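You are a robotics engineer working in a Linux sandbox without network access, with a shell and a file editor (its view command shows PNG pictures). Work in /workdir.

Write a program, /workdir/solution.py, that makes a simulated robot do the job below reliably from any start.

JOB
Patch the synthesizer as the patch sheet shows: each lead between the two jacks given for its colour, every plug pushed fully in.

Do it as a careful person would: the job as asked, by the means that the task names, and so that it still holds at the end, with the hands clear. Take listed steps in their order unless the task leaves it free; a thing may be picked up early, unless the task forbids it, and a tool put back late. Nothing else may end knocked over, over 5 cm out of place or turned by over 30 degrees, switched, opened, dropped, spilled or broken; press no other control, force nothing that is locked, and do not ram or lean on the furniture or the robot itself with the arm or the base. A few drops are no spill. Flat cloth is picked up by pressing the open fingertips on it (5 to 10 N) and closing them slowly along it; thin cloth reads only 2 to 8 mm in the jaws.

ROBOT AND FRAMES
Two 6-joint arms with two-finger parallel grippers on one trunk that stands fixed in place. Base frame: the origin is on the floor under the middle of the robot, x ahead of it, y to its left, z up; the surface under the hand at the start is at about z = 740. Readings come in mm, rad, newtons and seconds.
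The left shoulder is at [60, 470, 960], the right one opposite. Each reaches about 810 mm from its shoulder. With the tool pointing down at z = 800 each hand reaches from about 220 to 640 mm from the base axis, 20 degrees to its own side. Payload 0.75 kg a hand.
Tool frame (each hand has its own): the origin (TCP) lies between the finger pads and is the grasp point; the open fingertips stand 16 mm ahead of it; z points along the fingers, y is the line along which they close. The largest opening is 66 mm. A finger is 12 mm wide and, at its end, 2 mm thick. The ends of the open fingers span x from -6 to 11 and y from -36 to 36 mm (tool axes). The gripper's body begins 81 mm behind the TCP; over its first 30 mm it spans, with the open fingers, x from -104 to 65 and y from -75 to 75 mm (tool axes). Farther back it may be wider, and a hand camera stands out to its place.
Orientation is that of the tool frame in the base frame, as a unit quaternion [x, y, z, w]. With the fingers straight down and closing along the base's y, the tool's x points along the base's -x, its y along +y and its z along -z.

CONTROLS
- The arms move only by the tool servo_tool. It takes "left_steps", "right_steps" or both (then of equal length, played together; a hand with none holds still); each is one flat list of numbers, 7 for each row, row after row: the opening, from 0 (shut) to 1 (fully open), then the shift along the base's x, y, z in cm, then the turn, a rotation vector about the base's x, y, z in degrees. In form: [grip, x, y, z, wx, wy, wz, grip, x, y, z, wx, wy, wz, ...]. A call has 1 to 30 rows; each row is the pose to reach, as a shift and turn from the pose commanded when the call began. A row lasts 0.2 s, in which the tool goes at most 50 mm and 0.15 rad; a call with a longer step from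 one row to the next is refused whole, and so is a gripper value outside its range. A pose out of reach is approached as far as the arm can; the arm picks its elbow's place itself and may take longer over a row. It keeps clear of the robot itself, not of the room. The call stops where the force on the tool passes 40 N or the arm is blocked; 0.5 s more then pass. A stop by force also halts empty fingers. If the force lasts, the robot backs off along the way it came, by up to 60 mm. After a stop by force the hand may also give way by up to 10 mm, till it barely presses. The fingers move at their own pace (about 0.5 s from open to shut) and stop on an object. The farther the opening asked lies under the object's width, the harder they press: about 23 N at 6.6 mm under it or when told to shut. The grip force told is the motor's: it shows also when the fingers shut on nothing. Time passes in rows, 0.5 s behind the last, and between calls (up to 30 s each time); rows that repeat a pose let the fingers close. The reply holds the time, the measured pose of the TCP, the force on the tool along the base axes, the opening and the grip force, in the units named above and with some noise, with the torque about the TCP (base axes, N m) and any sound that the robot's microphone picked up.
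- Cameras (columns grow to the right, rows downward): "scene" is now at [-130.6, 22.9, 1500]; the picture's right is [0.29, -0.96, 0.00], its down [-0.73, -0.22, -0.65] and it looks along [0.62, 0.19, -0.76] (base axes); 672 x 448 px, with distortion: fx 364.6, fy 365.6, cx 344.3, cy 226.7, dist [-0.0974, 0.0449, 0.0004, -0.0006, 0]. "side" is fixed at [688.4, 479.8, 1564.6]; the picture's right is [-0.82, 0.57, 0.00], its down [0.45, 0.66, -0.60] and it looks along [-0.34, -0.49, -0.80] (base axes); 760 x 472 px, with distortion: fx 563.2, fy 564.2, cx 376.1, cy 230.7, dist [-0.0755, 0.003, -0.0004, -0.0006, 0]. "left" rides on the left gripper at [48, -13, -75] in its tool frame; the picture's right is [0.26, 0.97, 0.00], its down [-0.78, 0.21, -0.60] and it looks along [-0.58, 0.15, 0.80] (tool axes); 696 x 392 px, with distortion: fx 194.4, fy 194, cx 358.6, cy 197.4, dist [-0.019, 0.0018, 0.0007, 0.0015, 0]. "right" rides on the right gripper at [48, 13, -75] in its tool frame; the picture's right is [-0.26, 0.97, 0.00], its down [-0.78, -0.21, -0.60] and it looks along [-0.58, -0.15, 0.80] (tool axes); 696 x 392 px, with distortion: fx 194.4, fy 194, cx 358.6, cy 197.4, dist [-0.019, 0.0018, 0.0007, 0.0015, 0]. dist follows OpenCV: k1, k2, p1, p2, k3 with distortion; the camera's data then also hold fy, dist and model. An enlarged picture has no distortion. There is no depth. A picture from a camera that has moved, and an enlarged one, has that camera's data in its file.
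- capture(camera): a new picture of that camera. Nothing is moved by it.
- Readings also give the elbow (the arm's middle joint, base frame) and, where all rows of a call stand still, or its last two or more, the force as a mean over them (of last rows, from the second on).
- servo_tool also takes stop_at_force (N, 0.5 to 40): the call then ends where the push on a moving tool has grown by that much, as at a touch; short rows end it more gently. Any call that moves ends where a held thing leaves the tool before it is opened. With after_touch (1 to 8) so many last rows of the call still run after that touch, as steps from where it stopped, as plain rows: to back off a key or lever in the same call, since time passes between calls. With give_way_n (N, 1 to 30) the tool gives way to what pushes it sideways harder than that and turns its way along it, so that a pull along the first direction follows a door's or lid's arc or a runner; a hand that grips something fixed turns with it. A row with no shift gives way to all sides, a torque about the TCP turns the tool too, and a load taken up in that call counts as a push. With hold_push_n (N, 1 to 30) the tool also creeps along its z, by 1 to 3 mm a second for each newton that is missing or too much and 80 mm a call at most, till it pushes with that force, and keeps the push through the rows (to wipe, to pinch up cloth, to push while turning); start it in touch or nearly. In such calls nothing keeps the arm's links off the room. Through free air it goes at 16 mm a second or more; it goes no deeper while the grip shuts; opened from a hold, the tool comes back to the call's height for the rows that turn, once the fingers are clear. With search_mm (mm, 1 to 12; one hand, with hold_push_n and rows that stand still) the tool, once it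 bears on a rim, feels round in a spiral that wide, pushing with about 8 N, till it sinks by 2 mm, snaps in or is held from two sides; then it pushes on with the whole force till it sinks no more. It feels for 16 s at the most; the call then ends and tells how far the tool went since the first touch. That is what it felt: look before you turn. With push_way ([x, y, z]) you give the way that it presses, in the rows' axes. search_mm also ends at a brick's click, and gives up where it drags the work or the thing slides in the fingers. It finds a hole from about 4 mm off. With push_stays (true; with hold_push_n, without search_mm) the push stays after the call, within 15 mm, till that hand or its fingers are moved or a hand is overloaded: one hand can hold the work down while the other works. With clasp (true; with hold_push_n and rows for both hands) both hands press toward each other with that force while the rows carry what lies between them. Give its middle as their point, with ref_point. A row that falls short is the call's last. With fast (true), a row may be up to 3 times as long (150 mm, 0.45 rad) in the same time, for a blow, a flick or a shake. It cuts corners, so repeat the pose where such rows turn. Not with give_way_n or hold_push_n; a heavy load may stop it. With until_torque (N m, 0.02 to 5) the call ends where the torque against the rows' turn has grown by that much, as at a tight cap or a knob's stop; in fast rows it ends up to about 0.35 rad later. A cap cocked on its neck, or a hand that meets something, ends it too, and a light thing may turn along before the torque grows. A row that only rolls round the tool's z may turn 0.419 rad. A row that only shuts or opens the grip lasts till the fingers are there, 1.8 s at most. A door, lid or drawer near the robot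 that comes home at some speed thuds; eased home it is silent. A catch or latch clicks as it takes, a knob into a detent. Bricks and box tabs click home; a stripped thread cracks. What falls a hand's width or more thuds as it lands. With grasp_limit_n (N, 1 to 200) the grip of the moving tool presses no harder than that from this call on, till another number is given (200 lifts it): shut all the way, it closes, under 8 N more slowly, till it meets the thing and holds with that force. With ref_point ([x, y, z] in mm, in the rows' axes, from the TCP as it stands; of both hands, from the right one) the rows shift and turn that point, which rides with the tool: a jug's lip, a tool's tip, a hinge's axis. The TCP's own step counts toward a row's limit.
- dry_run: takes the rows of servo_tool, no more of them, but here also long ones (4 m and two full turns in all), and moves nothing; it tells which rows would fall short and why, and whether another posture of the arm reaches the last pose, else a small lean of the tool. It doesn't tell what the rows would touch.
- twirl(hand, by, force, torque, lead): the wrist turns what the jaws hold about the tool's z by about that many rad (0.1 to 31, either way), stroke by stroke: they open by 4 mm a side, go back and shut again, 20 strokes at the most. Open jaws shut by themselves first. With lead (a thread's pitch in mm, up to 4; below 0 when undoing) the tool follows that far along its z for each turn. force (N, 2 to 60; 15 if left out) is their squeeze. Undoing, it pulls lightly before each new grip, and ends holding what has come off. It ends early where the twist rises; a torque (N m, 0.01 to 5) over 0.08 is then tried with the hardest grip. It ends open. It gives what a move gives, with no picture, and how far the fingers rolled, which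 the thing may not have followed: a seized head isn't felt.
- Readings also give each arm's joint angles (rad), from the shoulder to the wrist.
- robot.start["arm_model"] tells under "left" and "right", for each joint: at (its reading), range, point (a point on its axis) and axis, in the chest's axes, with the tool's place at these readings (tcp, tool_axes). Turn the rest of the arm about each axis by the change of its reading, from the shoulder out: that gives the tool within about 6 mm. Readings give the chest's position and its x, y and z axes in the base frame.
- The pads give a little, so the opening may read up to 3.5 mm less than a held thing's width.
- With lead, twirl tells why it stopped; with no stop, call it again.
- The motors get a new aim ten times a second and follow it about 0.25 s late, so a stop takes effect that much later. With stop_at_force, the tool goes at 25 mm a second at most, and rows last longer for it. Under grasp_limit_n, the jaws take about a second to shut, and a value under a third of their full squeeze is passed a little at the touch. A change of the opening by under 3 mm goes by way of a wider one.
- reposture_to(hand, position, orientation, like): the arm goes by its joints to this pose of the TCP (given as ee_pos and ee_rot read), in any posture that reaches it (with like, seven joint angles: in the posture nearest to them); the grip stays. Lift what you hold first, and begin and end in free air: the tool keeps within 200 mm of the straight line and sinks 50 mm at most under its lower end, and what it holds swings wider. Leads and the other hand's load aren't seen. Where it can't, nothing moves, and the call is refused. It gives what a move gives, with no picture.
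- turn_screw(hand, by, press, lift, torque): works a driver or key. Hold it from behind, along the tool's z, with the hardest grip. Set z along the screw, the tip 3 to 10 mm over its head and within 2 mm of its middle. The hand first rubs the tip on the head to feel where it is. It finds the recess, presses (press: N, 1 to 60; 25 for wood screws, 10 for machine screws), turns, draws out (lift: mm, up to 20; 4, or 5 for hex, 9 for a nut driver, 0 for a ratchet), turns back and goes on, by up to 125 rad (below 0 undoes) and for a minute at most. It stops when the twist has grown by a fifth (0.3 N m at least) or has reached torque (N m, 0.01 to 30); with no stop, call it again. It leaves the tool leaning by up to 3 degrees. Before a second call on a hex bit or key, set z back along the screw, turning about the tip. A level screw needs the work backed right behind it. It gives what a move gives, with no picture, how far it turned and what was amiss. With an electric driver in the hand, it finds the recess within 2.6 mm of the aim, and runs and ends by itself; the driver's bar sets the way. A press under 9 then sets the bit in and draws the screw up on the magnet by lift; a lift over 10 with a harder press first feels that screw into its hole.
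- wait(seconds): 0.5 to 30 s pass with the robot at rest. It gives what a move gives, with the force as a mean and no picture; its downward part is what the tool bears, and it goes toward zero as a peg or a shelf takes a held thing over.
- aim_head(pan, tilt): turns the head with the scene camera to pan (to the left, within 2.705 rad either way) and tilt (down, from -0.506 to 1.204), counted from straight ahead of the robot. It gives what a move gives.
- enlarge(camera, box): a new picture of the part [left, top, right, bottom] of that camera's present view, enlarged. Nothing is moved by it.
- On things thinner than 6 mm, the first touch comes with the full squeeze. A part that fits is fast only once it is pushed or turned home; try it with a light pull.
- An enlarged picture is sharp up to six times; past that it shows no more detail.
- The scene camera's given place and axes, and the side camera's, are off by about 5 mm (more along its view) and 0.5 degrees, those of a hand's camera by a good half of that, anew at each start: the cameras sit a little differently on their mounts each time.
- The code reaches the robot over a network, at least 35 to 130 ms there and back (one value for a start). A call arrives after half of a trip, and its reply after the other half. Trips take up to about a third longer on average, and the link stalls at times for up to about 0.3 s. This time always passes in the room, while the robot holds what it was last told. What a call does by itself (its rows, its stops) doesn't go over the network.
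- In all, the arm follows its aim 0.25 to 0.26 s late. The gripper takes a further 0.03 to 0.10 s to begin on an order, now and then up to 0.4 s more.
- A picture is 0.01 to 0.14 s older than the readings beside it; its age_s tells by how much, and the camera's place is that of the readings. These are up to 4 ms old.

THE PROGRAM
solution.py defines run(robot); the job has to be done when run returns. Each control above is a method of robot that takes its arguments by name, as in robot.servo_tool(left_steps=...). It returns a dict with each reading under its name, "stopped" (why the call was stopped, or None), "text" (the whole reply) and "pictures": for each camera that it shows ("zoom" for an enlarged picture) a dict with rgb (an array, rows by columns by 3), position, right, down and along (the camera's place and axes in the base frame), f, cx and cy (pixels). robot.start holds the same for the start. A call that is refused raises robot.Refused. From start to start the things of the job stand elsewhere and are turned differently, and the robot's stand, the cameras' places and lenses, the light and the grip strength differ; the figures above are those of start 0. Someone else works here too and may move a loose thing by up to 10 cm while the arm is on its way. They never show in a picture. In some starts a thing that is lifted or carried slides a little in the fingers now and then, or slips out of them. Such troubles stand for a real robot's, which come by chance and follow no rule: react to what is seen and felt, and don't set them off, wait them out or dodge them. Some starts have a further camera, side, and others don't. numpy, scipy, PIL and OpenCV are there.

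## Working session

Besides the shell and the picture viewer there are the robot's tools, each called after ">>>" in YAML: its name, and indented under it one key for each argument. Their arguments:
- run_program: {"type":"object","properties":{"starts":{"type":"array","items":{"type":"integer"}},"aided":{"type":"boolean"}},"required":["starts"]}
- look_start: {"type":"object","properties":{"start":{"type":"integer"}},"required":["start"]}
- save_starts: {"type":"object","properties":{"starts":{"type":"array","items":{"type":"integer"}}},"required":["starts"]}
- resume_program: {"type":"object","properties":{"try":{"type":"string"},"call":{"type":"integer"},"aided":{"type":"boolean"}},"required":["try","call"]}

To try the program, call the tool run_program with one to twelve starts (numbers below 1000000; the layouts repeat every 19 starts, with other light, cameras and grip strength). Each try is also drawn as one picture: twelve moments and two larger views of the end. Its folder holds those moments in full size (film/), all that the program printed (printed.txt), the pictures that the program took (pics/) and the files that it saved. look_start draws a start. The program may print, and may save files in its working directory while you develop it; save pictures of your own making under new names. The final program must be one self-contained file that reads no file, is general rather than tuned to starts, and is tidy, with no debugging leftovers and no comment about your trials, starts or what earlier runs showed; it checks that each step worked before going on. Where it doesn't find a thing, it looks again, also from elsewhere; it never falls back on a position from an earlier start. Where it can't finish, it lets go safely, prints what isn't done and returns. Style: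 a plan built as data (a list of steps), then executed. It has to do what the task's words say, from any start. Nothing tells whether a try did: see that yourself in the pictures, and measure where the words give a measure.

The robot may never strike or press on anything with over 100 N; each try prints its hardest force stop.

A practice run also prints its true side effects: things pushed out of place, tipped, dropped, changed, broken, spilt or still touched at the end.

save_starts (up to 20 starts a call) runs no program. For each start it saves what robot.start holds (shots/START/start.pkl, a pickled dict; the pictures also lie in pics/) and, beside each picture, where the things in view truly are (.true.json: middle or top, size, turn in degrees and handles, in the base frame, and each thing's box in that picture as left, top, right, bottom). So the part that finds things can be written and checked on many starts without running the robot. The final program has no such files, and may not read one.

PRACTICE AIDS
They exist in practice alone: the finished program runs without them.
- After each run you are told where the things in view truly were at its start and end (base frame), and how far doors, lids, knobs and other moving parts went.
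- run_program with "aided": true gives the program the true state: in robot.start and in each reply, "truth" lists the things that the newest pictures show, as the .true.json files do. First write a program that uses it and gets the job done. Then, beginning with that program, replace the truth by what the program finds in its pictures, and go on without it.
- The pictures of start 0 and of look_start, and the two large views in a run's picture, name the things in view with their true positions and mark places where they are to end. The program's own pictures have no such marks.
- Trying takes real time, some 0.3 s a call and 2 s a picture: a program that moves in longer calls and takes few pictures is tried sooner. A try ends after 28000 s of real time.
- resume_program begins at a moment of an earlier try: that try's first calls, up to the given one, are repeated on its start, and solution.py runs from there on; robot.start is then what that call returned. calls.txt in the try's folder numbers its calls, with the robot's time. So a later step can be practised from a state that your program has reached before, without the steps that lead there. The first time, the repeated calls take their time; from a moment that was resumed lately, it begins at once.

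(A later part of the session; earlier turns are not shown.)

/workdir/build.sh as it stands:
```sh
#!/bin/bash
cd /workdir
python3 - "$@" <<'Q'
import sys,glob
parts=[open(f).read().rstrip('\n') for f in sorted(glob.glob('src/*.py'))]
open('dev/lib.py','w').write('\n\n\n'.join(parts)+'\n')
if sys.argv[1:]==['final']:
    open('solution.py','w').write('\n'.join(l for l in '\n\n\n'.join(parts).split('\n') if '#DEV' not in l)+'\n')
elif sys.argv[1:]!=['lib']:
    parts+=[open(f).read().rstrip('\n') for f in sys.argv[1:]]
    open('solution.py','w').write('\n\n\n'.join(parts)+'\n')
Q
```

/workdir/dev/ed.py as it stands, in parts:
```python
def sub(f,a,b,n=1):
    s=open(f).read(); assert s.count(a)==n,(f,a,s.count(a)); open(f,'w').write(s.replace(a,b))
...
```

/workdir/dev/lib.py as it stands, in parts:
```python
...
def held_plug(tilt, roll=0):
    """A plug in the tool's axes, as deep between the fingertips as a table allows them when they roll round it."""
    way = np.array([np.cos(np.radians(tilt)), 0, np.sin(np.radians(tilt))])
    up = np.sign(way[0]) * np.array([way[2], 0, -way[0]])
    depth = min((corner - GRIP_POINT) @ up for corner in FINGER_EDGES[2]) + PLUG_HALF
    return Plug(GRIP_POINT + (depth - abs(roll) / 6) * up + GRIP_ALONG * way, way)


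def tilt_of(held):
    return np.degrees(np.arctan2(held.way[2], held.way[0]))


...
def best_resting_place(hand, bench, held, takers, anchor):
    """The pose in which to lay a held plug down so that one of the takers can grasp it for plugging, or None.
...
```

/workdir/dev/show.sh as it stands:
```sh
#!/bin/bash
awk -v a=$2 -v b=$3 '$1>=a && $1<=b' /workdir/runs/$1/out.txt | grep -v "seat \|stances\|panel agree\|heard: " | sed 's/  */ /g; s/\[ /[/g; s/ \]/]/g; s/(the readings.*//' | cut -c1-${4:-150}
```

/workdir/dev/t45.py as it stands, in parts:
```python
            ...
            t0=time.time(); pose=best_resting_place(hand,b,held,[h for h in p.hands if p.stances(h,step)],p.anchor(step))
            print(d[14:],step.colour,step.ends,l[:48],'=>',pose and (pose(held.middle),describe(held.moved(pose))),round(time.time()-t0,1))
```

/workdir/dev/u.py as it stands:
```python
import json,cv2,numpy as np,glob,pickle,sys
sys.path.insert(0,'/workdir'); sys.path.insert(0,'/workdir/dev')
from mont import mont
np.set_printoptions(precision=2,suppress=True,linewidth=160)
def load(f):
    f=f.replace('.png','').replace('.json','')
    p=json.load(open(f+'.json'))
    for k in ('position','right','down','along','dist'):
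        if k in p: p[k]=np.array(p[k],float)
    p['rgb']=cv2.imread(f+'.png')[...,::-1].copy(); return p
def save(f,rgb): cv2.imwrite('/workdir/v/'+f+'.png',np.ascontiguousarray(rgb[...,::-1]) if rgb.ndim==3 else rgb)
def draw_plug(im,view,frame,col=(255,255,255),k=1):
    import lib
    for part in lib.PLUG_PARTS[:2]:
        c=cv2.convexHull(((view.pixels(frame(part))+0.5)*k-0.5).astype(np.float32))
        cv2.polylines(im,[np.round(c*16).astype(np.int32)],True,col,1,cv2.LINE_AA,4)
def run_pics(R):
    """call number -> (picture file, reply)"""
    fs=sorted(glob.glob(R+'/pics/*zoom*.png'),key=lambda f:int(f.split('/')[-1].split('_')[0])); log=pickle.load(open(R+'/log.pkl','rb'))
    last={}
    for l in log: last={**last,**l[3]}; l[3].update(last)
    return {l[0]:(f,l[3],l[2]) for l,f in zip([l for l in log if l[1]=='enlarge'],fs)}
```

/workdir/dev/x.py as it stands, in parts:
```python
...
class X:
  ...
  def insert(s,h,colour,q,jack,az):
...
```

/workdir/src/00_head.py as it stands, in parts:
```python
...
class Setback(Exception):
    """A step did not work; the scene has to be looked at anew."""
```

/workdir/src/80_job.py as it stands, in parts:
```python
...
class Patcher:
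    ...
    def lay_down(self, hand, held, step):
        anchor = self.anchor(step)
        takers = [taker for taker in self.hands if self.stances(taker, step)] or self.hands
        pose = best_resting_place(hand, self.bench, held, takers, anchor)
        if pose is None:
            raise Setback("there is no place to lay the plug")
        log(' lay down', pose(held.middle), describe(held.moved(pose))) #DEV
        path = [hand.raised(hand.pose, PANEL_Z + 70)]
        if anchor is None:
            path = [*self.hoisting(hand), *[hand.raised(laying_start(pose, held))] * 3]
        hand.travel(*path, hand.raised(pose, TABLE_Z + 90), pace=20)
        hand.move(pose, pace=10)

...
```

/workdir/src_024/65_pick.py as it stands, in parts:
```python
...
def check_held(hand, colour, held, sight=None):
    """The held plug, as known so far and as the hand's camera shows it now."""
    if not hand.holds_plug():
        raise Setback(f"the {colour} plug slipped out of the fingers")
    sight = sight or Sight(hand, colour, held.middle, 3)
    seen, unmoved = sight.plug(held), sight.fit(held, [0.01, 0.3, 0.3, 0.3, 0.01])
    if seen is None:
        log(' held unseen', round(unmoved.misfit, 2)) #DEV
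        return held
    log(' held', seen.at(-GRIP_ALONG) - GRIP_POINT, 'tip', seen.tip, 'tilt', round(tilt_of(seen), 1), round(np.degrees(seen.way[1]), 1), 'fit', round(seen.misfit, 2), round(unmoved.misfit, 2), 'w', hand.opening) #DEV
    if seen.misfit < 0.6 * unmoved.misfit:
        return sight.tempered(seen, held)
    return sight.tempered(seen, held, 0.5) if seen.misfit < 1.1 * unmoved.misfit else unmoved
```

```bash
cd /workdir && cat src/55_bench.py src/70_insert.py; cat dev/wrap.py
```

```text
# ---------------------------------------------------------------- the bench, as the cameras show it

Loose = namedtuple("Loose", "plug crowding")


class Eye:
    """A camera that stands still for now, where the robot reads it or at a pose that is better known."""

    def __init__(self, robot, camera, pose=None):
        self.robot, self.camera = robot, camera
        self.view = View(robot.capture(camera=camera)["pictures"][camera])
        self.view.pose = pose or self.view.pose

    def look(self, point, width):
        """A picture round a point, about this wide there."""
        zoom = self.view.size[0] / self.view.scale_at(point) / width
        view = enlarged(self.robot, self.camera, self.view.size, self.view.project(point), np.clip(zoom, 1.2, 6))
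        view.pose = self.view.pose
        return view

    def tied_to(self, panel):
        """The same camera, shifted so that it sees the panel where the scene camera does."""
        seen, likeness = spot(self.view, self.view.grey, drawn_panel, PANEL_HALF + 10, [panel], PANEL_HALF + 50)
        log('  tied', panel.t - seen.t, round(likeness, 2)) #DEV
        if likeness > 0.4:
            self.view.pose = self.view.pose.shifted(panel.t - seen.t)
        return self


def hand_points(opening):
    """Points on the hand's surface, and how far each lies from the fingertips."""
    def span(a, b):
        return np.linspace(a, b, int(abs(b - a) / 14) + 2)

    points = []
    for z in np.r_[16:-30:-6, -30:-77:-12]:
        x0, x1, y0, y1 = (np.interp(z, FINGER_SECTIONS[:, 0], column) for column in FINGER_SECTIONS.T[1:])
        points += [(x, side * (y + opening / 2), z) for x, y, side in product(span(x0, x1), (y0, y1), (1, -1))]
    for block in HAND_BLOCKS:
        points += product(*(span(*ends) for ends in block))
    points = np.array(points)
    return points, np.hypot(points[:, 0], points[:, 2] - 16)


HAND_POINTS = {opening: hand_points(opening) for opening in (PICK_OPENING, RELEASE_OPENING)}


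def gap_to_posts(points, posts):
    """Each point's distance from the nearest upright block, given as x, y, half its width and depth, and its top."""
    posts = np.array(posts, float)[:, None]
    beyond = np.concatenate([np.abs(points[:, :2] - posts[..., :2]) - posts[..., 2:4],
                             points[:, 2:] - posts[..., 4:]], -1)
    return (np.linalg.norm(np.maximum(beyond, 0), axis=-1) + np.minimum(beyond.max(-1), 0)).min(0)


class Bench:
    """Where the synthesizer, the sheet and the leads are, which jacks hold a plug, and which of those stand proud."""

    def __init__(self, robot):
        self.robot = robot
        self.panel = self.picture = self.diagram = self.head = None
        self.overview = self.leads = self.edge = None
        self.seated, self.proud = {}, {}

    def turn_head(self, pan):
        self.robot.aim_head(pan=pan, tilt=0.9)
        self.head = Eye(self.robot, "scene")

    def find_panel(self):
        """Finds the panel anew; the first time, it keeps a picture of it to know it by."""
        for pan in (0.0, 0.4, -0.4):
            self.turn_head(pan)
            self.panel, likeness = spot_panel(self.head.look(TABLE_MIDDLE + [0, 500 * pan, 0], 1000))
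            view = self.view_panel() if likeness > 0.4 else None
            if view:
                return view
        raise Setback("the synthesizer is not in view")

    def view_panel(self):
        """Updates the panel's pose. Returns a picture whose pose is in the panel's axes, or None if it is gone."""
        view = self.head.look(self.panel.t, 440)
        camera = self.panel.inv() @ view.pose
        picture = drawn_panel(PRINT_SCALE) if self.picture is None else self.picture
        change, agree = track_panel(view, Pose(), camera, picture, np.array([5, 5, 8, 0.5, 0.5, 2]), (12, 4, 3),
                                    Colours(view.rgb).leads(margin=2))
        log('  panel agree', agree, change.t) #DEV
        if agree < 12:
            return None
        self.panel = level_panel(view, change @ camera)
        view.pose = change @ camera
        if self.picture is None:
            grid = view.project(panel_grid(PRINT_SCALE)).astype(np.float32)
            self.picture = cv2.remap(view.grey, grid, None, cv2.INTER_CUBIC)
        return view

    def find_edge(self):
        """Notes how near to the robot the table shows, along the base's x."""
        view = self.head.look(TABLE_MIDDLE, 1150)
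        xs = np.arange(self.panel.t[0] - 160, 150, -2)
        strips = [[(x, y, TABLE_Z) for x in xs] for y in range(-300, 301, 20)]
        grey = np.median(sample(view.grey, view.project(strips)), 0)
        self.edge = xs[np.argmin(grey[3:] - grey[:-3])]
        log('edge', self.edge) #DEV

    def read_patch(self):
        patch = {}
        for aside, width in ((0, 700), (-150, 700), (150, 700), (0, 1000)):
            found, diagram = read_sheet(self.head.look(self.panel([aside, 220, 90]), width))
            if len(found) > len(patch):
                patch, self.diagram = found, diagram
            if len(patch) == len(HUES):
                break
        return patch

    def seat_height(self, view, colours, jack, colour):
        """How far the plug in a jack stands out above its seat, or None if it isn't there.

        A plug that is known to have gone in may be hidden by others; any other has to show clearly.
        """
        home, known = Plug(JACKS[jack], -UP), jack in self.seated
        hidden = colours.leads(but=colour)
        spine = view.project(home.at(np.linspace(-BODY, -8, 10)))
        if sample((colours.mask(colour) | hidden & known).astype(np.float32), spine).mean() < 0.6:
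            return None
        to_camera = view.pose.inv()
        plug = fit_plug(view, colours.cover(colour), home.moved(to_camera), to_camera.R[:, 1],
                        [0.02, 0.5, 4, 1, 0.1], hidden).moved(view.pose)
        log('  seat', jack, plug.shoulder - JACKS[jack], round(plug.misfit, 2)) #DEV
        if plug.misfit < 0.6 and -2 < plug.shoulder[2] < PIN:
            return plug.shoulder[2]
        return 0.0 if known else None

    def level_under(self, view, pixel):
        """The heights of what may carry a thing that shows at a pixel."""
        x, y, _ = self.panel.inv()(view.on_level(pixel, PANEL_Z + PLUG_HALF)[0])
        gap = max(abs(x) - SYNTH_HALF[0], abs(y) - SYNTH_HALF[1])
        return [PANEL_Z] * int(gap < 5) + [TABLE_Z] * int(gap > -15)

    def loose_plugs(self, eye, colour, worst, shunned):
        """The plugs of a colour that a camera shows outside the jacks, other than the shunned ones."""
        wide = eye.look(TABLE_MIDDLE, 1150)
        colours = Colours(wide.rgb)
        if eye is self.head:
            self.overview, self.leads = wide, colours.leads().astype(np.float32)
        cover = colours.cover(colour)
        foot = 25 - DIAGRAM_RISE
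        sheet = self.diagram([[-230, foot, 0], [230, foot, 0], [230, 100, 0], [-230, 100, 0]])
        cv2.fillConvexPoly(cover, np.clip(wide.project(sheet), -9999, 9999).astype(np.int32), 0)
        broad = int(24 * wide.scale_at(TABLE_MIDDLE))
        cover[cv2.dilate(cv2.blur(cover, (broad, broad)), np.ones((broad + 3,) * 2)) > 0.85] = 0
        standing = [Plug(self.panel(JACKS[jack]), -UP) for jack in self.seated if self.seated[jack] == colour]

        found, views = [], []
        for pixel, _ in plug_shapes(cover, wide.scale_at(TABLE_MIDDLE), 10):
            place = wide.on_level(pixel, TABLE_Z + 15)[0]
            if (len(found) + len(standing) >= 2 or len(views) == 4 or place[0] > self.diagram.t[0] - 60
                    or abs(place[1]) > 520 or any(view.inside(view.project(place), 70) for view in views)):
                continue
            view = eye.look(place, 290)
            views.append(view)
            found += self.plugs_in(view, colour, standing + shunned + [loose.plug for loose in found], worst)
        return sorted(found, key=lambda loose: loose.plug.misfit)[:2 - len(standing)]

    def plugs_in(self, view, colour, known, worst):
        """The resting plugs of a colour in a close picture, other than the known ones."""
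        colours = Colours(view.rgb)
        cover, hidden = colours.cover(colour), colours.leads(but=colour)
        leads = colours.leads(margin=0).astype(np.float32)
        scale = view.scale_at(view.on_level(view.size / 2, TABLE_Z + 15)[0])
        flanks = np.array(list(product([0], [-16, -13, -10, -7.5, 7.5, 10, 13, 16], range(-22, -6, 2))))
        found = []

        def is_new(pixel):
            return all(np.linalg.norm(view.project(plug.middle) - pixel) > 8 * scale
                       for plug in known + [loose.plug for loose in found])

        for pixel, way in plug_shapes(cover, scale):
            if is_new(pixel) and view.inside(pixel, 20 * scale):
                plug = min((resting_plug(view, cover, hidden, pixel, way, level)
                            for level in self.level_under(view, pixel)), key=lambda plug: plug.misfit)
                log('  cand', plug.at(-11), describe(plug), round(plug.misfit, 2)) if plug.misfit < 0.9 else None #DEV
                if plug.misfit < worst and plug.way[2] < 0.25 and is_new(view.project(plug.middle)):
                    frame = Pose(axes(plug.way, view.pose.t - plug.middle), plug.shoulder)
                    found.append(Loose(plug, sample(leads, view.project(frame(flanks))).mean()))
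        return found

    def litter(self, place, radius):
        """The share of the table round a place that leads cover."""
        points = panel_grid(0.5, (radius, radius)) + [*place[:2], TABLE_Z + 3]
        return sample(self.leads, self.overview.project(points)).mean()

    def tangle(self, pose, plugged):
        """A cost for the hand's body coming near the cables that arch between these jacks."""
        points, spans = HAND_POINTS[RELEASE_OPENING]
        posts = [(*place[:2], 0, 0, ARCH_HEIGHT) for a, b in product(plugged, repeat=2) if plugged[a] == plugged[b]
                 for place in np.linspace(JACKS[a], (JACKS[a] + JACKS[b]) / 2, 6)]
        gap = gap_to_posts((self.panel.inv() @ pose)(points[spans > 90]), posts).min()
        return (max(45 - gap, 0) / 15) ** 2

    def clearance(self, hand, pose, opening):
        """How much room a hand has at a pose, beyond what its errors need."""
        points, spans = HAND_POINTS[opening]
        points = pose(points)
        posts = [(0, 0, *SYNTH_HALF, 0)] + [(x, KNOB_Y, 9, 9, 16) for x in MODULE_X]
        posts += [(*JACKS[jack][:2], PLUG_HALF, PLUG_HALF, BODY + TAIL) for jack in self.seated]
        back = max(self.panel.t[0], pose.t[0]) + 40
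        gaps = np.min([gap_to_posts(self.panel.inv()(points), posts),
                       gap_to_posts(points - hand.chain.shift, ROBOT_POSTS),
                       points[:, 2] - TABLE_Z - 30 * ((spans > 80) & (np.abs(points[:, 1]) > 350)),
                       (points - [back, 0, TABLE_Z]) @ [-np.cos(SHEET_LEAN), 0, np.sin(SHEET_LEAN)]], axis=0)
        return ((gaps - np.interp(spans, [8, 50, 200], [-2.3, 4, 17])) / (0.2 + spans / 150)).min()
# ---------------------------------------------------------------- plugging in

# The strokes with which the tip feels for the hole: from and to, the way the hand faces, and how far aside.
STROKES = [(0.5, 4.5, 0.0), (-3.5, 1.5, 0.0), (-2.0, 4.0, 1.1), (-2.0, 4.0, -1.1)]

# The ways in which the jack is swept clear of cables, one after each failed push: degrees from the way the hand faces.
SWEEPS = [180, 0, 135, -135, 180]


class Insertion:
    """Brings a held plug into a jack. Places are in the jack's axes: x the way the hand faces, z up."""

    def __init__(self, hand, bench, colour, jack, held, facing):
        self.hand, self.bench, self.colour, self.jack, self.held = hand, bench, colour, jack, held
        self.on_panel = jack_axes(jack, facing)
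        self.frame = bench.panel @ self.on_panel

    def pose(self, tip):
        return self.frame @ upright(self.held, np.array(tip, float))

    def tip(self):
        return self.frame.inv()(self.hand.pose(self.held.tip))

    def sight(self, rough):
        """Sees the plug and the panel in one picture, which ties the jack to the arm's readings."""
        hand = self.hand
        sight = Sight(hand, self.colour, self.held.at(0), 2)
        self.held = check_held(hand, self.colour, self.held, sight)
        guess = self.on_panel @ self.frame.inv() @ hand.pose
        tool = hand.over_panel(sight.view, self.bench.picture, guess, rough)
        before = self.tip() #DEV
        if tool is None or np.linalg.norm(tool.t - guess.t) > 30:
            log(' lost', tool and tool.t - guess.t) #DEV
            return False
        self.frame = hand.pose @ tool.inv() @ self.on_panel
        log(' tip', before, '->', self.tip(), truth(self.colour)) #DEV
        return True

    def find_jack(self):
        for aside in (0, 12, -12):
            if aside:
                self.hand.move(self.pose(HOVER + [0, aside, 8]))
            if self.sight(rough=True):
                return
        raise Setback("the hand's camera does not find the panel")

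    def line_up(self):
        for _ in range(3):
            if not 12 < tilt_of(self.held) < 56:
                raise Setback(f"the {self.colour} plug turned in the fingers")
            over = (7 + 1.7 * max(22 - tilt_of(self.held), 0)) * UP
            self.hand.move(self.pose(over))
            if self.sight(rough=False) and np.linalg.norm(self.tip() - over) < 4:
                return
        raise Setback(f"the {self.colour} plug does not come to rest over its jack")

    def press(self, tip, force):
        self.hand.press(self.pose(tip), self.held.tip, -force * self.frame.R[:, 2])
        log('  press', np.array(tip), force, '->', self.tip(), self.hand.force, self.hand.heard) #DEV
        if not self.hand.holds_plug():
            raise Setback(f"the {self.colour} plug slipped out of the fingers")

    def sinks(self):
        """Whether the pin goes on down where it is."""
        tip = self.tip()
        self.press([*tip[:2], -8], 2)
        return self.tip()[2] < max(min(tip[2] - 1.2, -3), -5)

    def stroke(self, start, end, aside):
        """Sets the tip on the panel and slides it forward. Returns whether it dropped into the jack."""
        place = np.array([start, aside])
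        for height in (3.0, 2.0):
            self.hand.move(self.pose([*place, height]))
            log('  lower', self.tip(), self.hand.force) #DEV
        self.press([*(1.5 * place - 0.5 * self.tip()[:2]), -2], 0.5)
        level, stride = 0.0, 1.5
        for _ in range(9):
            tip = self.tip()
            if tip[2] < level - 1.1:
                if self.sinks():
                    return True
                level = self.tip()[2]
            if tip[0] > end or stride > 4:
                break
            level = min(max(level, tip[2]), 0.6)
            self.press([tip[0] + stride, 1.5 * aside - 0.5 * tip[1], min(tip[2], level) - 0.2], 2.5)
            stride = 1.5 if self.tip()[0] > tip[0] + 0.5 else stride + 1
        return False

    def push(self):
        """Pushes harder and harder till the plug snaps home. Returns whether it did."""
        hand = self.hand
        middle = self.tip()[:2]
        for force in (7, 12, 16, 20, 24, 28):
            self.press([*middle, np.clip(self.tip()[2] - 2, -PIN - 1, -8)], force)
            if "snap" in hand.heard or self.tip()[2] > -4 or np.linalg.norm(self.tip()[:2] - middle) > 3:
                break
        if "snap" in hand.heard:
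            self.press([*middle, self.tip()[2] - 1], 10)
        hand.press(hand.pose, self.held.tip, -UP)
        return "snap" in hand.heard

    def sweep(self, angle):
        """Draws the pin across the jack, as far as the hand has room, to take cables from under the plug."""
        poses = map(self.pose, np.outer(np.linspace(-14, 36, 11), heading(np.radians(angle))))
        poses = [pose for pose in poses if awkwardness(self.hand, self.bench, [pose], RELEASE_OPENING) < np.inf]
        if poses:
            self.hand.move(poses[0].shifted(10 * UP), poses[0], poses[-1], poses[-1].shifted(9 * UP))
            log('  sweep', angle, len(poses), self.tip(), self.hand.force) #DEV

    def run(self):
        self.hand.heard, misses = "", 0
        self.find_jack()
        for angle in SWEEPS:
            self.line_up()
            sunk = any(self.stroke(*stroke) for stroke in STROKES)
            if sunk and self.push():
                return
            self.hand.lift(10 - self.tip()[2])
            misses += not sunk
            if misses == 2:
                break
            self.sweep(angle)
        raise Setback(f"the {self.colour} plug does not go into its jack")
import pickle, time as _time, traceback
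np.set_printoptions(precision=1,suppress=True,linewidth=200,legacy='1.25') if np.__version__>='2' else np.set_printoptions(precision=1,suppress=True,linewidth=200)
_out=open('out.txt','w'); _R=[]
CAP,SETBACKS=620,9
class Cap(BaseException): pass
_print=print
def print(*a): _print(_R[0].n,'PRINT',*a,file=_out,flush=True)
def log(*a):
    _print(_R[0].n,*a,file=_out,flush=True)
    _R[0].setbacks+=str(a[0]).startswith('SETBACK')
class Logged:
    def __init__(s,r): s.r=r; s.start=r.start; s.n=0; s.setbacks=0; s.log=[]; s.truth={}; s.aims=[]
    def __getattr__(s,name):
        f=getattr(s.r,name)
        if name=='Refused': return f
        def g(**k):
            if s.n>=CAP or s.setbacks>=SETBACKS: raise Cap()
            s.n+=1; r=f(**k)
            for c,p in r['pictures'].items():
                cv2.imwrite(f'c{s.n:03d}.jpg',p['rgb'][...,::-1],[cv2.IMWRITE_JPEG_QUALITY,90])
            for c in HUES:
                ts=[t for t in r.get('truth') or [] if t['name']==c+' plug']
                if ts and r['pictures']: s.truth[c]=ts
            s.log.append((s.n,name,k,{a:b for a,b in r.items() if a!='pictures'}))
            extra=[l for l in r['text'].split('\n') if not l.startswith(('left_','right_','time','chest','head','left joints','right joints','taken','stops so far')) and 'times; it has' not in l]
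            if extra: log('   ',name,extra)
            return r
        return g
    def save(s): pickle.dump(s.log,open('log.pkl','wb')); pickle.dump(s.aims,open('aims.pkl','wb'))
def truth(c): return ' '.join(f"T{np.array(t['centre']).astype(int)}h{(t['yaw']+270)%360-180:.0f}d{90-t['tilt']}" for t in _R[0].truth.get(c,[]))
_T0=_time.time()
def clock(): return f"real {_time.time()-_T0:.0f} robot {[l[3]['time'] for l in _R[0].log if 'time' in l[3]][-1]} at {_time.strftime('%H:%M:%S')}"
def describe(p): return f"h{np.degrees(np.arctan2(p.way[1],p.way[0])):.0f}d{-np.degrees(np.arcsin(p.way[2])):.0f}"
def snapshot(p):
    r=_R[0]
    if 'side' in r.start['pictures']:
        v=View(r.start['pictures']['side']); enlarged(r,'side',v.size,v.project(p.bench.panel([0,-80,0])),1.8)
    else: p.bench.head.look(p.bench.panel([0,-80,0]),700)
_run=run
def run(robot):
    robot=Logged(robot); _R.append(robot); t=_time.time()
    pickle.dump(robot.start,open('start.pkl','wb'))
    try: _run(robot)
    except Cap: log('CAPPED')
    except Exception: log(traceback.format_exc()); raise
    finally: log('END real',round(_time.time()-t),'cpu',round(_time.process_time())); robot.save()
```

```bash
cd /workdir && cat dev/replay.py | head -50; sed -i 's/,describe(held/,lib.describe(held/' dev/t45.py && ./build.sh lib && time python3 dev/t45.py 2>&1 | cut -c1-220 | tail -50
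```

```text
from u import *
import lib,time,re,os
from lib import *
lib.log=lambda *a:None
lib.describe=lambda p:f"h{np.degrees(np.arctan2(p.way[1],p.way[0])):.0f}d{-np.degrees(np.arcsin(p.way[2])):.0f}"
lib.truth=lambda c:''
class Rb: Refused=KeyError
class Replay:
    def __init__(s,R):
        s.R=R; s.P=run_pics(R); S=int(R.split('start')[1])
        rb=Rb(); rb.start=pickle.load(open(R+'/start.pkl' if os.path.exists(R+'/start.pkl') else f'shots/{S}/start.pkl','rb')); s.patcher=Patcher(rb); s.bench=b=s.patcher.bench
        s.hands={h.name:h for h in s.patcher.hands}
        ks=iter(sorted(s.P))
        class E:
            def look(e,*a): return s.view(next(ks))
        b.head=E(); b.turn_head=lambda p:None
        s.out=open(R+'/out.txt').read().split('\n'); b.find_panel(); b.edge=228
        if any(' edge ' in l for l in s.out[:5]): b.find_edge()
        b.read_patch()
        s.out=open(R+'/out.txt').read().split('\n')
    def view(s,k): return View(load(s.P[k][0]))
    def hand(s,k):
        f,r,a=s.P[k]; h=s.hands[a['camera']]; h.take(r); v=s.view(k); h.look=lambda *a:v; return h
    def colour(s,k):
        return [re.search(r"colour='(\w+)'",l).group(1) for l in s.out if ' STEP ' in l and int(l.split()[0])<k][-1]
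    def calls(s,pat): return [int(l.split()[0]) for l in s.out if re.search(pat,l)]
  place cost inf 11 purple 1 39  lay down [ 325.2 -171.   748.1] h90d-0 => None 1.0
  place cost 5.5 11 purple 1 64 SETBACK there is no place to lay the plug T[  => (array([ 355., -245.,  748.]), 'h-90d-0') 0.5
  place cost 1.7 16 green 1 228  lay down [ 314.4 -238.   748.1] h-90d-0 => (array([375., -38., 748.]), 'h-90d-0') 1.7
  place cost 0.8 19 green 1 251  lay down [ 326.1 -296.9  748.1] h-87d-0 => (array([ 356., -296.,  748.]), 'h-87d0') 1.5
  place cost 2.3 24 green 1 228  lay down [ 328.9 -315.5  748.1] h-91d0 => (array([ 329., -315.,  748.]), 'h-91d-0') 1.5
  place cost 2.5 26 red 1 154  lay down [325.1 213.1 748.1] h90d0 => (array([325., 313., 748.]), 'h90d-0') 1.3
  place cost inf 26 red 1 272 SETBACK there is no place to lay the plug T[ => None 2.2
  place cost 4.2 26 green 1 411  lay down [ 293.9 -260.8  748.1] h-90d0 => (array([ 354., -261.,  748.]), 'h-90d-0') 1.5
  place cost 4.0 26 yellow 1 604  lay down [ 323.9 -260.9  748.1] h-90d-0 => (array([ 354., -261.,  748.]), 'h-90d0') 1.7
  place cost 2.8 31 red 1 151  lay down [304.6 283.  748.1] h102d0 => (array([334., 289., 748.]), 'h102d0') 0.9
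  place cost 1.7 32 green 1 210  lay down [ 303.8 -254.2  748.1] h-97d0 => (array([ 339., -208.,  748.]), 'h-97d0') 1.4
  place cost 13.1 4 red 2 199  lay down [382.5 -88.7 762.2] h168d39 => (array([383., -89., 762.]), 'h168d35') 1.4
  place cost 1.6 4 green 1 256  lay down [ 284.8 -207.7  748.1] h-102d-0 => (array([357., -19., 748.]), 'h-102d-0') 1.2
  place cost 1.9 4 yellow 1 518  lay down [ 287.2 -302.2  748.1] h-107d0 => (array([357., -19., 748.]), 'h-102d0') 1.4
  place cost 1.0 8 green 1 216  lay down [ 420.2 -138.5  748.1] h96d-0 => (array([ 420., -139.,  748.]), 'h96d-0') 1.5
  place cost 11.4 8 yellow 2 356  lay down [382.3  21.2 762.2] h-174d39 => (array([379.,  12., 762.]), 'h126d35') 1.2
real	0m46.347s
user	0m46.512s
sys	0m0.887s
```

```bash
cd /workdir && dev/show.sh 024_start26 255 275 170; cat src/30_plug.py | sed -n 1,60p
```

```text
255 lower [-1.5 1.2 2.5] [1.5 -1.7 -2.9]
256 lower [-2.7 0.8 2.4] [1. -3.4 -2.3]
257 press [-1.6 1.3 -2.] 0.5 -> [-1.7 0.3 1.1] [-1.9 1.9 5.9] 
258 press [-0.2 1.5 0.4] 2.5 -> [-1.2 -0.4 0.8] [-2.5 1.9 5.1] 
259 press [1.3 1.8 0.4] 2.5 -> [-0.9 -0.9 0.2] [-0.6 -0.9 3.2] 
260 press [2.6 2.1 0.] 2.5 -> [-0.6 -1.5 -1.2] [-4.9 1.9 4.4] 
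261 press [-0.6 -1.5 -8.] 2 -> [-0.5 -1.5 -5.1] [-7.1 7.4 11.4] 
262 press [-0.5 -1.5 -8.] 7 -> [-0.4 -1.5 -5.5] [-4.8 4.2 15.3] 
263 press [-0.5 -1.5 -8.] 12 -> [-0.3 -1.5 -5.6] [-5.1 4.3 16.7] 
264 press [-0.5 -1.5 -8.] 16 -> [-0.3 -1.5 -6.1] [-4.5 4.1 19.2] 
265 press [-0.5 -1.5 -8.1] 20 -> [-0.3 -1.7 -6.6] [-4.6 2.8 23.] 
266 press [-0.5 -1.5 -8.6] 24 -> [-0.2 -1.5 -7.1] [-5.2 2.3 24.9] 
267 press [-0.5 -1.5 -9.1] 28 -> [-0.3 -1.6 -7.2] [-4.5 2.9 25.5] 
269 lift -0.5 [0.4 -1.5 -1.8]
270 sweep 14.0 -36.0 [-38. 1.1 12.2] [0. -2.5 -1.7]
271 PRINT At OSC OUT: the red plug does not go into its jack
271 SETBACK insertion the red plug does not go into its jack T[333 164 748]h88d-9 T[440 94 821]h168d84
272 PRINT Setback: there is no place to lay the plug
272 SETBACK there is no place to lay the plug T[333 163 747]h108d-7 T[431 95 841]h165d84
# ---------------------------------------------------------------- plugs

class Plug:
    """A plug's shoulder and the way its pin points."""

    def __init__(self, shoulder, way, misfit=0.0):
        self.shoulder, self.way, self.misfit = np.asarray(shoulder, float), unit(way), misfit

    def at(self, along):
        return self.shoulder + np.multiply.outer(along, self.way)

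    @property
    def tip(self):
        return self.at(PIN)

    @property
    def middle(self):
        return self.at(-BODY / 2)

    def moved(self, pose):
        return Plug(pose(self.shoulder), pose.R @ self.way, self.misfit)


def rings(corners, *radii_and_heights):
    angles = (np.arange(corners) + 0.5) * 2 * np.pi / corners
    return np.array([[r * np.cos(a), r * np.sin(a), z] for r, z in radii_and_heights for a in angles])


# Body, tail and the start of the cable, from the middle of the body.
PLUG_PARTS = [rings(8, (BODY_RADIUS, BODY / 2), (BODY_RADIUS, -BODY / 2)),
              rings(12, (TAIL_RADII[0], 2 - BODY / 2), (TAIL_RADII[0], -BODY / 2), (TAIL_RADII[1], -BODY / 2 - TAIL)),
              rings(12, (CABLE_RADIUS, -BODY / 2), (CABLE_RADIUS, -BODY / 2 - TAIL - 12))]
PLUG_PIN = rings(12, (PIN_RADIUS, BODY / 2), (PIN_RADIUS, BODY / 2 + PIN))


def outline_distance(view, frame, pixels):
    """How far pixels lie outside the coloured outline of a plug at frame (in the camera's axes)."""
    def outside(part):
        corners = view.pixels(frame(part))
        hull = corners[cv2.convexHull(corners.astype(np.float32), returnPoints=False)[:, 0]]
        way = unit(np.roll(hull, -1, 0) - hull)
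        normals = np.column_stack([way[:, 1], -way[:, 0]])
        return (normals @ pixels.T - (hull * normals).sum(1)[:, None]).max(0)

    distance = np.min([outside(part) for part in PLUG_PARTS], axis=0)
    pin_in_front = frame.R[:, 2] @ frame([0, 0, BODY / 2]) < 0
    return np.maximum(distance, -outside(PLUG_PIN)) if pin_in_front else distance


def fit_plug(view, cover, guess, normal, spread, hidden=None):
    """Fits the plug's outline to cover, all in the camera's axes.

    spread tells how sure the guess is: along normal, sideways and lengthwise (mm), then in its
    turn about normal and its tilt toward it (degrees). The misfit is the outline's mean error in mm.
    """
    start = Pose(axes(guess.way, normal), guess.middle)
    scale = view.focal[0] / max(start.t[2], 40.0)
    usable = np.ones(cover.shape, bool) if hidden is None else ~hidden

    def band(x, width):
```

```bash
cd /workdir && dev/show.sh 024_start26 161 272 170 | grep -v -E ' (lower|agree|press|search|seat|back) ' | head -70
```

```text
161 STEP Step(colour='red', jacks=('OSC OUT', 'FILTER IN'), ends=1) real 324 robot 258.2 at 19:48:23
163 cand [379.6 -9.5 745.2] h-45d-3 0.22
164 cand [320.2 217.1 745.] h93d0 0.18
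164 eye scene [0.0, 0.17] truth T[374 -19 748]h-176d-8 T[315 208 746]h95d-1
164 choice left [320.2 217.1 745.] h93d0 tilt 35 [1. 0.1 0.] 0.4 OSC OUT
166 found [-3. -1.1 0.3] h95d-2 h95d-5 0.15
171 closed 9.0 [-3. -0.7 10.4]
172 lift -0.7 [1.3 -2.9 -2.6]
174 held [0.6 0.1 0.9] tip [25.6 0.1 29.] tilt 34.1 0.0 fit 0.12 0.12 w 9.0
178 cand [355.1 84.6 745.] h-155d0 0.33
178 LANDED scene [355.1 84.6 745.] h-155d0 0.0 (None, 5.2, 22.2) T[351 76 746]h-160d-1 T[426 94 840]h176d89
182 cand [334.3 129.8 745.] h-142d-2 0.3
182 LANDED scene [334.3 129.8 745.] h-142d-2 0.0 (None, 5.1, 22.1) T[329 121 748]h93d-9 T[425 94 841]h176d89
186 cand [328.5 53.2 745.1] h-149d-1 0.37
186 LANDED scene [328.5 53.2 745.1] h-149d-1 0.0 (None, 5.2, 22.2) T[323 45 748]h-172d-10 T[426 93 840]h176d89
190 cand [323.7 169.5 745.1] h-155d-5 0.33
190 LANDED scene [323.7 169.5 745.1] h-155d-5 0.0 (None, 5.2, 22.2) T[318 161 748]h149d-9 T[427 94 841]h176d89
191 held [0.5 0.2 0.7] tip [25.7 0.2 28.6] tilt 33.8 0.1 fit 0.39 0.36 w 9.8
191 tip [-11.1 0.6 23.3] -> [-9.7 -1.6 24.7] T[318 161 748]h150d-9 T[427 94 842]h176d89
193 held [3.1 -0.6 -6.4] tip [25.5 -0.5 25.] tilt 42.5 0.1 fit 0.36 0.4 w 9.8
193 tip [-0.2 -0.9 8.2] -> [-0.8 -0.4 7.7] T[319 164 748]h95d-9 T[436 95 823]h176d89
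213 lift 0.1 [1. -2.3 -2.3]
214 sweep 14.0 -36.0 [-36.6 -0.4 14.7] [1.7 -2.7 -3.4]
216 held [-0.2 0.2 0.] tip [25.3 0.1 27.4] tilt 32.6 -0.3 fit 0.36 0.32 w 9.9
216 tip [-8.9 0.1 26.8] -> [-8.8 0.5 27.1] T[324 162 746]h42d-1 T[428 96 844]h172d87
218 held [6.4 -0.9 -14.1] tip [22.5 -0.7 22.4] tilt 58.4 0.5 fit 0.42 0.55 w 9.8
218 tip [0.4 -0.1 8.1] -> [0.4 -0.1 7.7] T[326 164 748]h118d-9 T[438 95 823]h172d88
230 lift -0.7 [1.9 -1.6 -2.5]
231 sweep -12.0 24.0 [25.8 -2.2 18.4] [1. -2.7 -2.5]
233 held [7.6 -0.9 -18.3] tip [25.7 -0.8 16.9] tilt 53.9 0.2 fit 0.43 0.52 w 9.9
233 tip [-11.3 2.2 25.2] -> [-10.8 2.7 25.5] T[333 164 748]h97d-10 T[429 97 839]h168d85
235 held [5.2 -0.9 -12.2] tip [22.9 -1.2 23.3] tilt 54.8 -0.5 fit 0.42 0.39 w 9.8
235 tip [-0.7 -1.6 6.8] -> [-1. -1.5 6.3] T[333 164 748]h88d-9 T[440 94 821]h168d84
269 lift -0.5 [0.4 -1.5 -1.8]
270 sweep 14.0 -36.0 [-38. 1.1 12.2] [0. -2.5 -1.7]
271 PRINT At OSC OUT: the red plug does not go into its jack
271 SETBACK insertion the red plug does not go into its jack T[333 164 748]h88d-9 T[440 94 821]h168d84
272 PRINT Setback: there is no place to lay the plug
272 SETBACK there is no place to lay the plug T[333 163 747]h108d-7 T[431 95 841]h165d84
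```

```bash
cd /workdir && python3 - <<'Q'
import sys; sys.path.insert(0,'dev')
from ed import *
sub('src/65_pick.py','if seen.misfit < 1.1 * unmoved.misfit else unmoved','if seen.misfit < min(1.1 * unmoved.misfit, 0.3) else unmoved')
sub('src/80_job.py','''        pose = best_resting_place(hand, self.bench, held, takers, anchor)
        if pose is None:
            raise Setback("there is no place to lay the plug")
''','''        for held in (held_plug(tilt_of(held)), held_plug(35)):
            if pose := best_resting_place(hand, self.bench, held, takers, anchor):
                break
        else:
            raise Setback("there is no place to lay the plug")
''')
Q
cat dev/ed.py; sed -i 's/CAP,SETBACKS=620,9/CAP,SETBACKS=760,12/' dev/wrap.py; ./build.sh dev/wrap.py && python3 dev/names.py | head; grep -n "held_plug(tilt_of" src/*.py
```

```text
def sub(f,a,b,n=1):
    s=open(f).read(); assert s.count(a)==n,(f,a,s.count(a)); open(f,'w').write(s.replace(a,b))
def cut(f,a,b,new):
    s=open(f).read(); i=s.index(a); j=s.index(b,i) if b else len(s); open(f,'w').write(s[:i]+new+s[j:])
src/80_job.py:174:        for held in (held_plug(tilt_of(held)), held_plug(35)):
```

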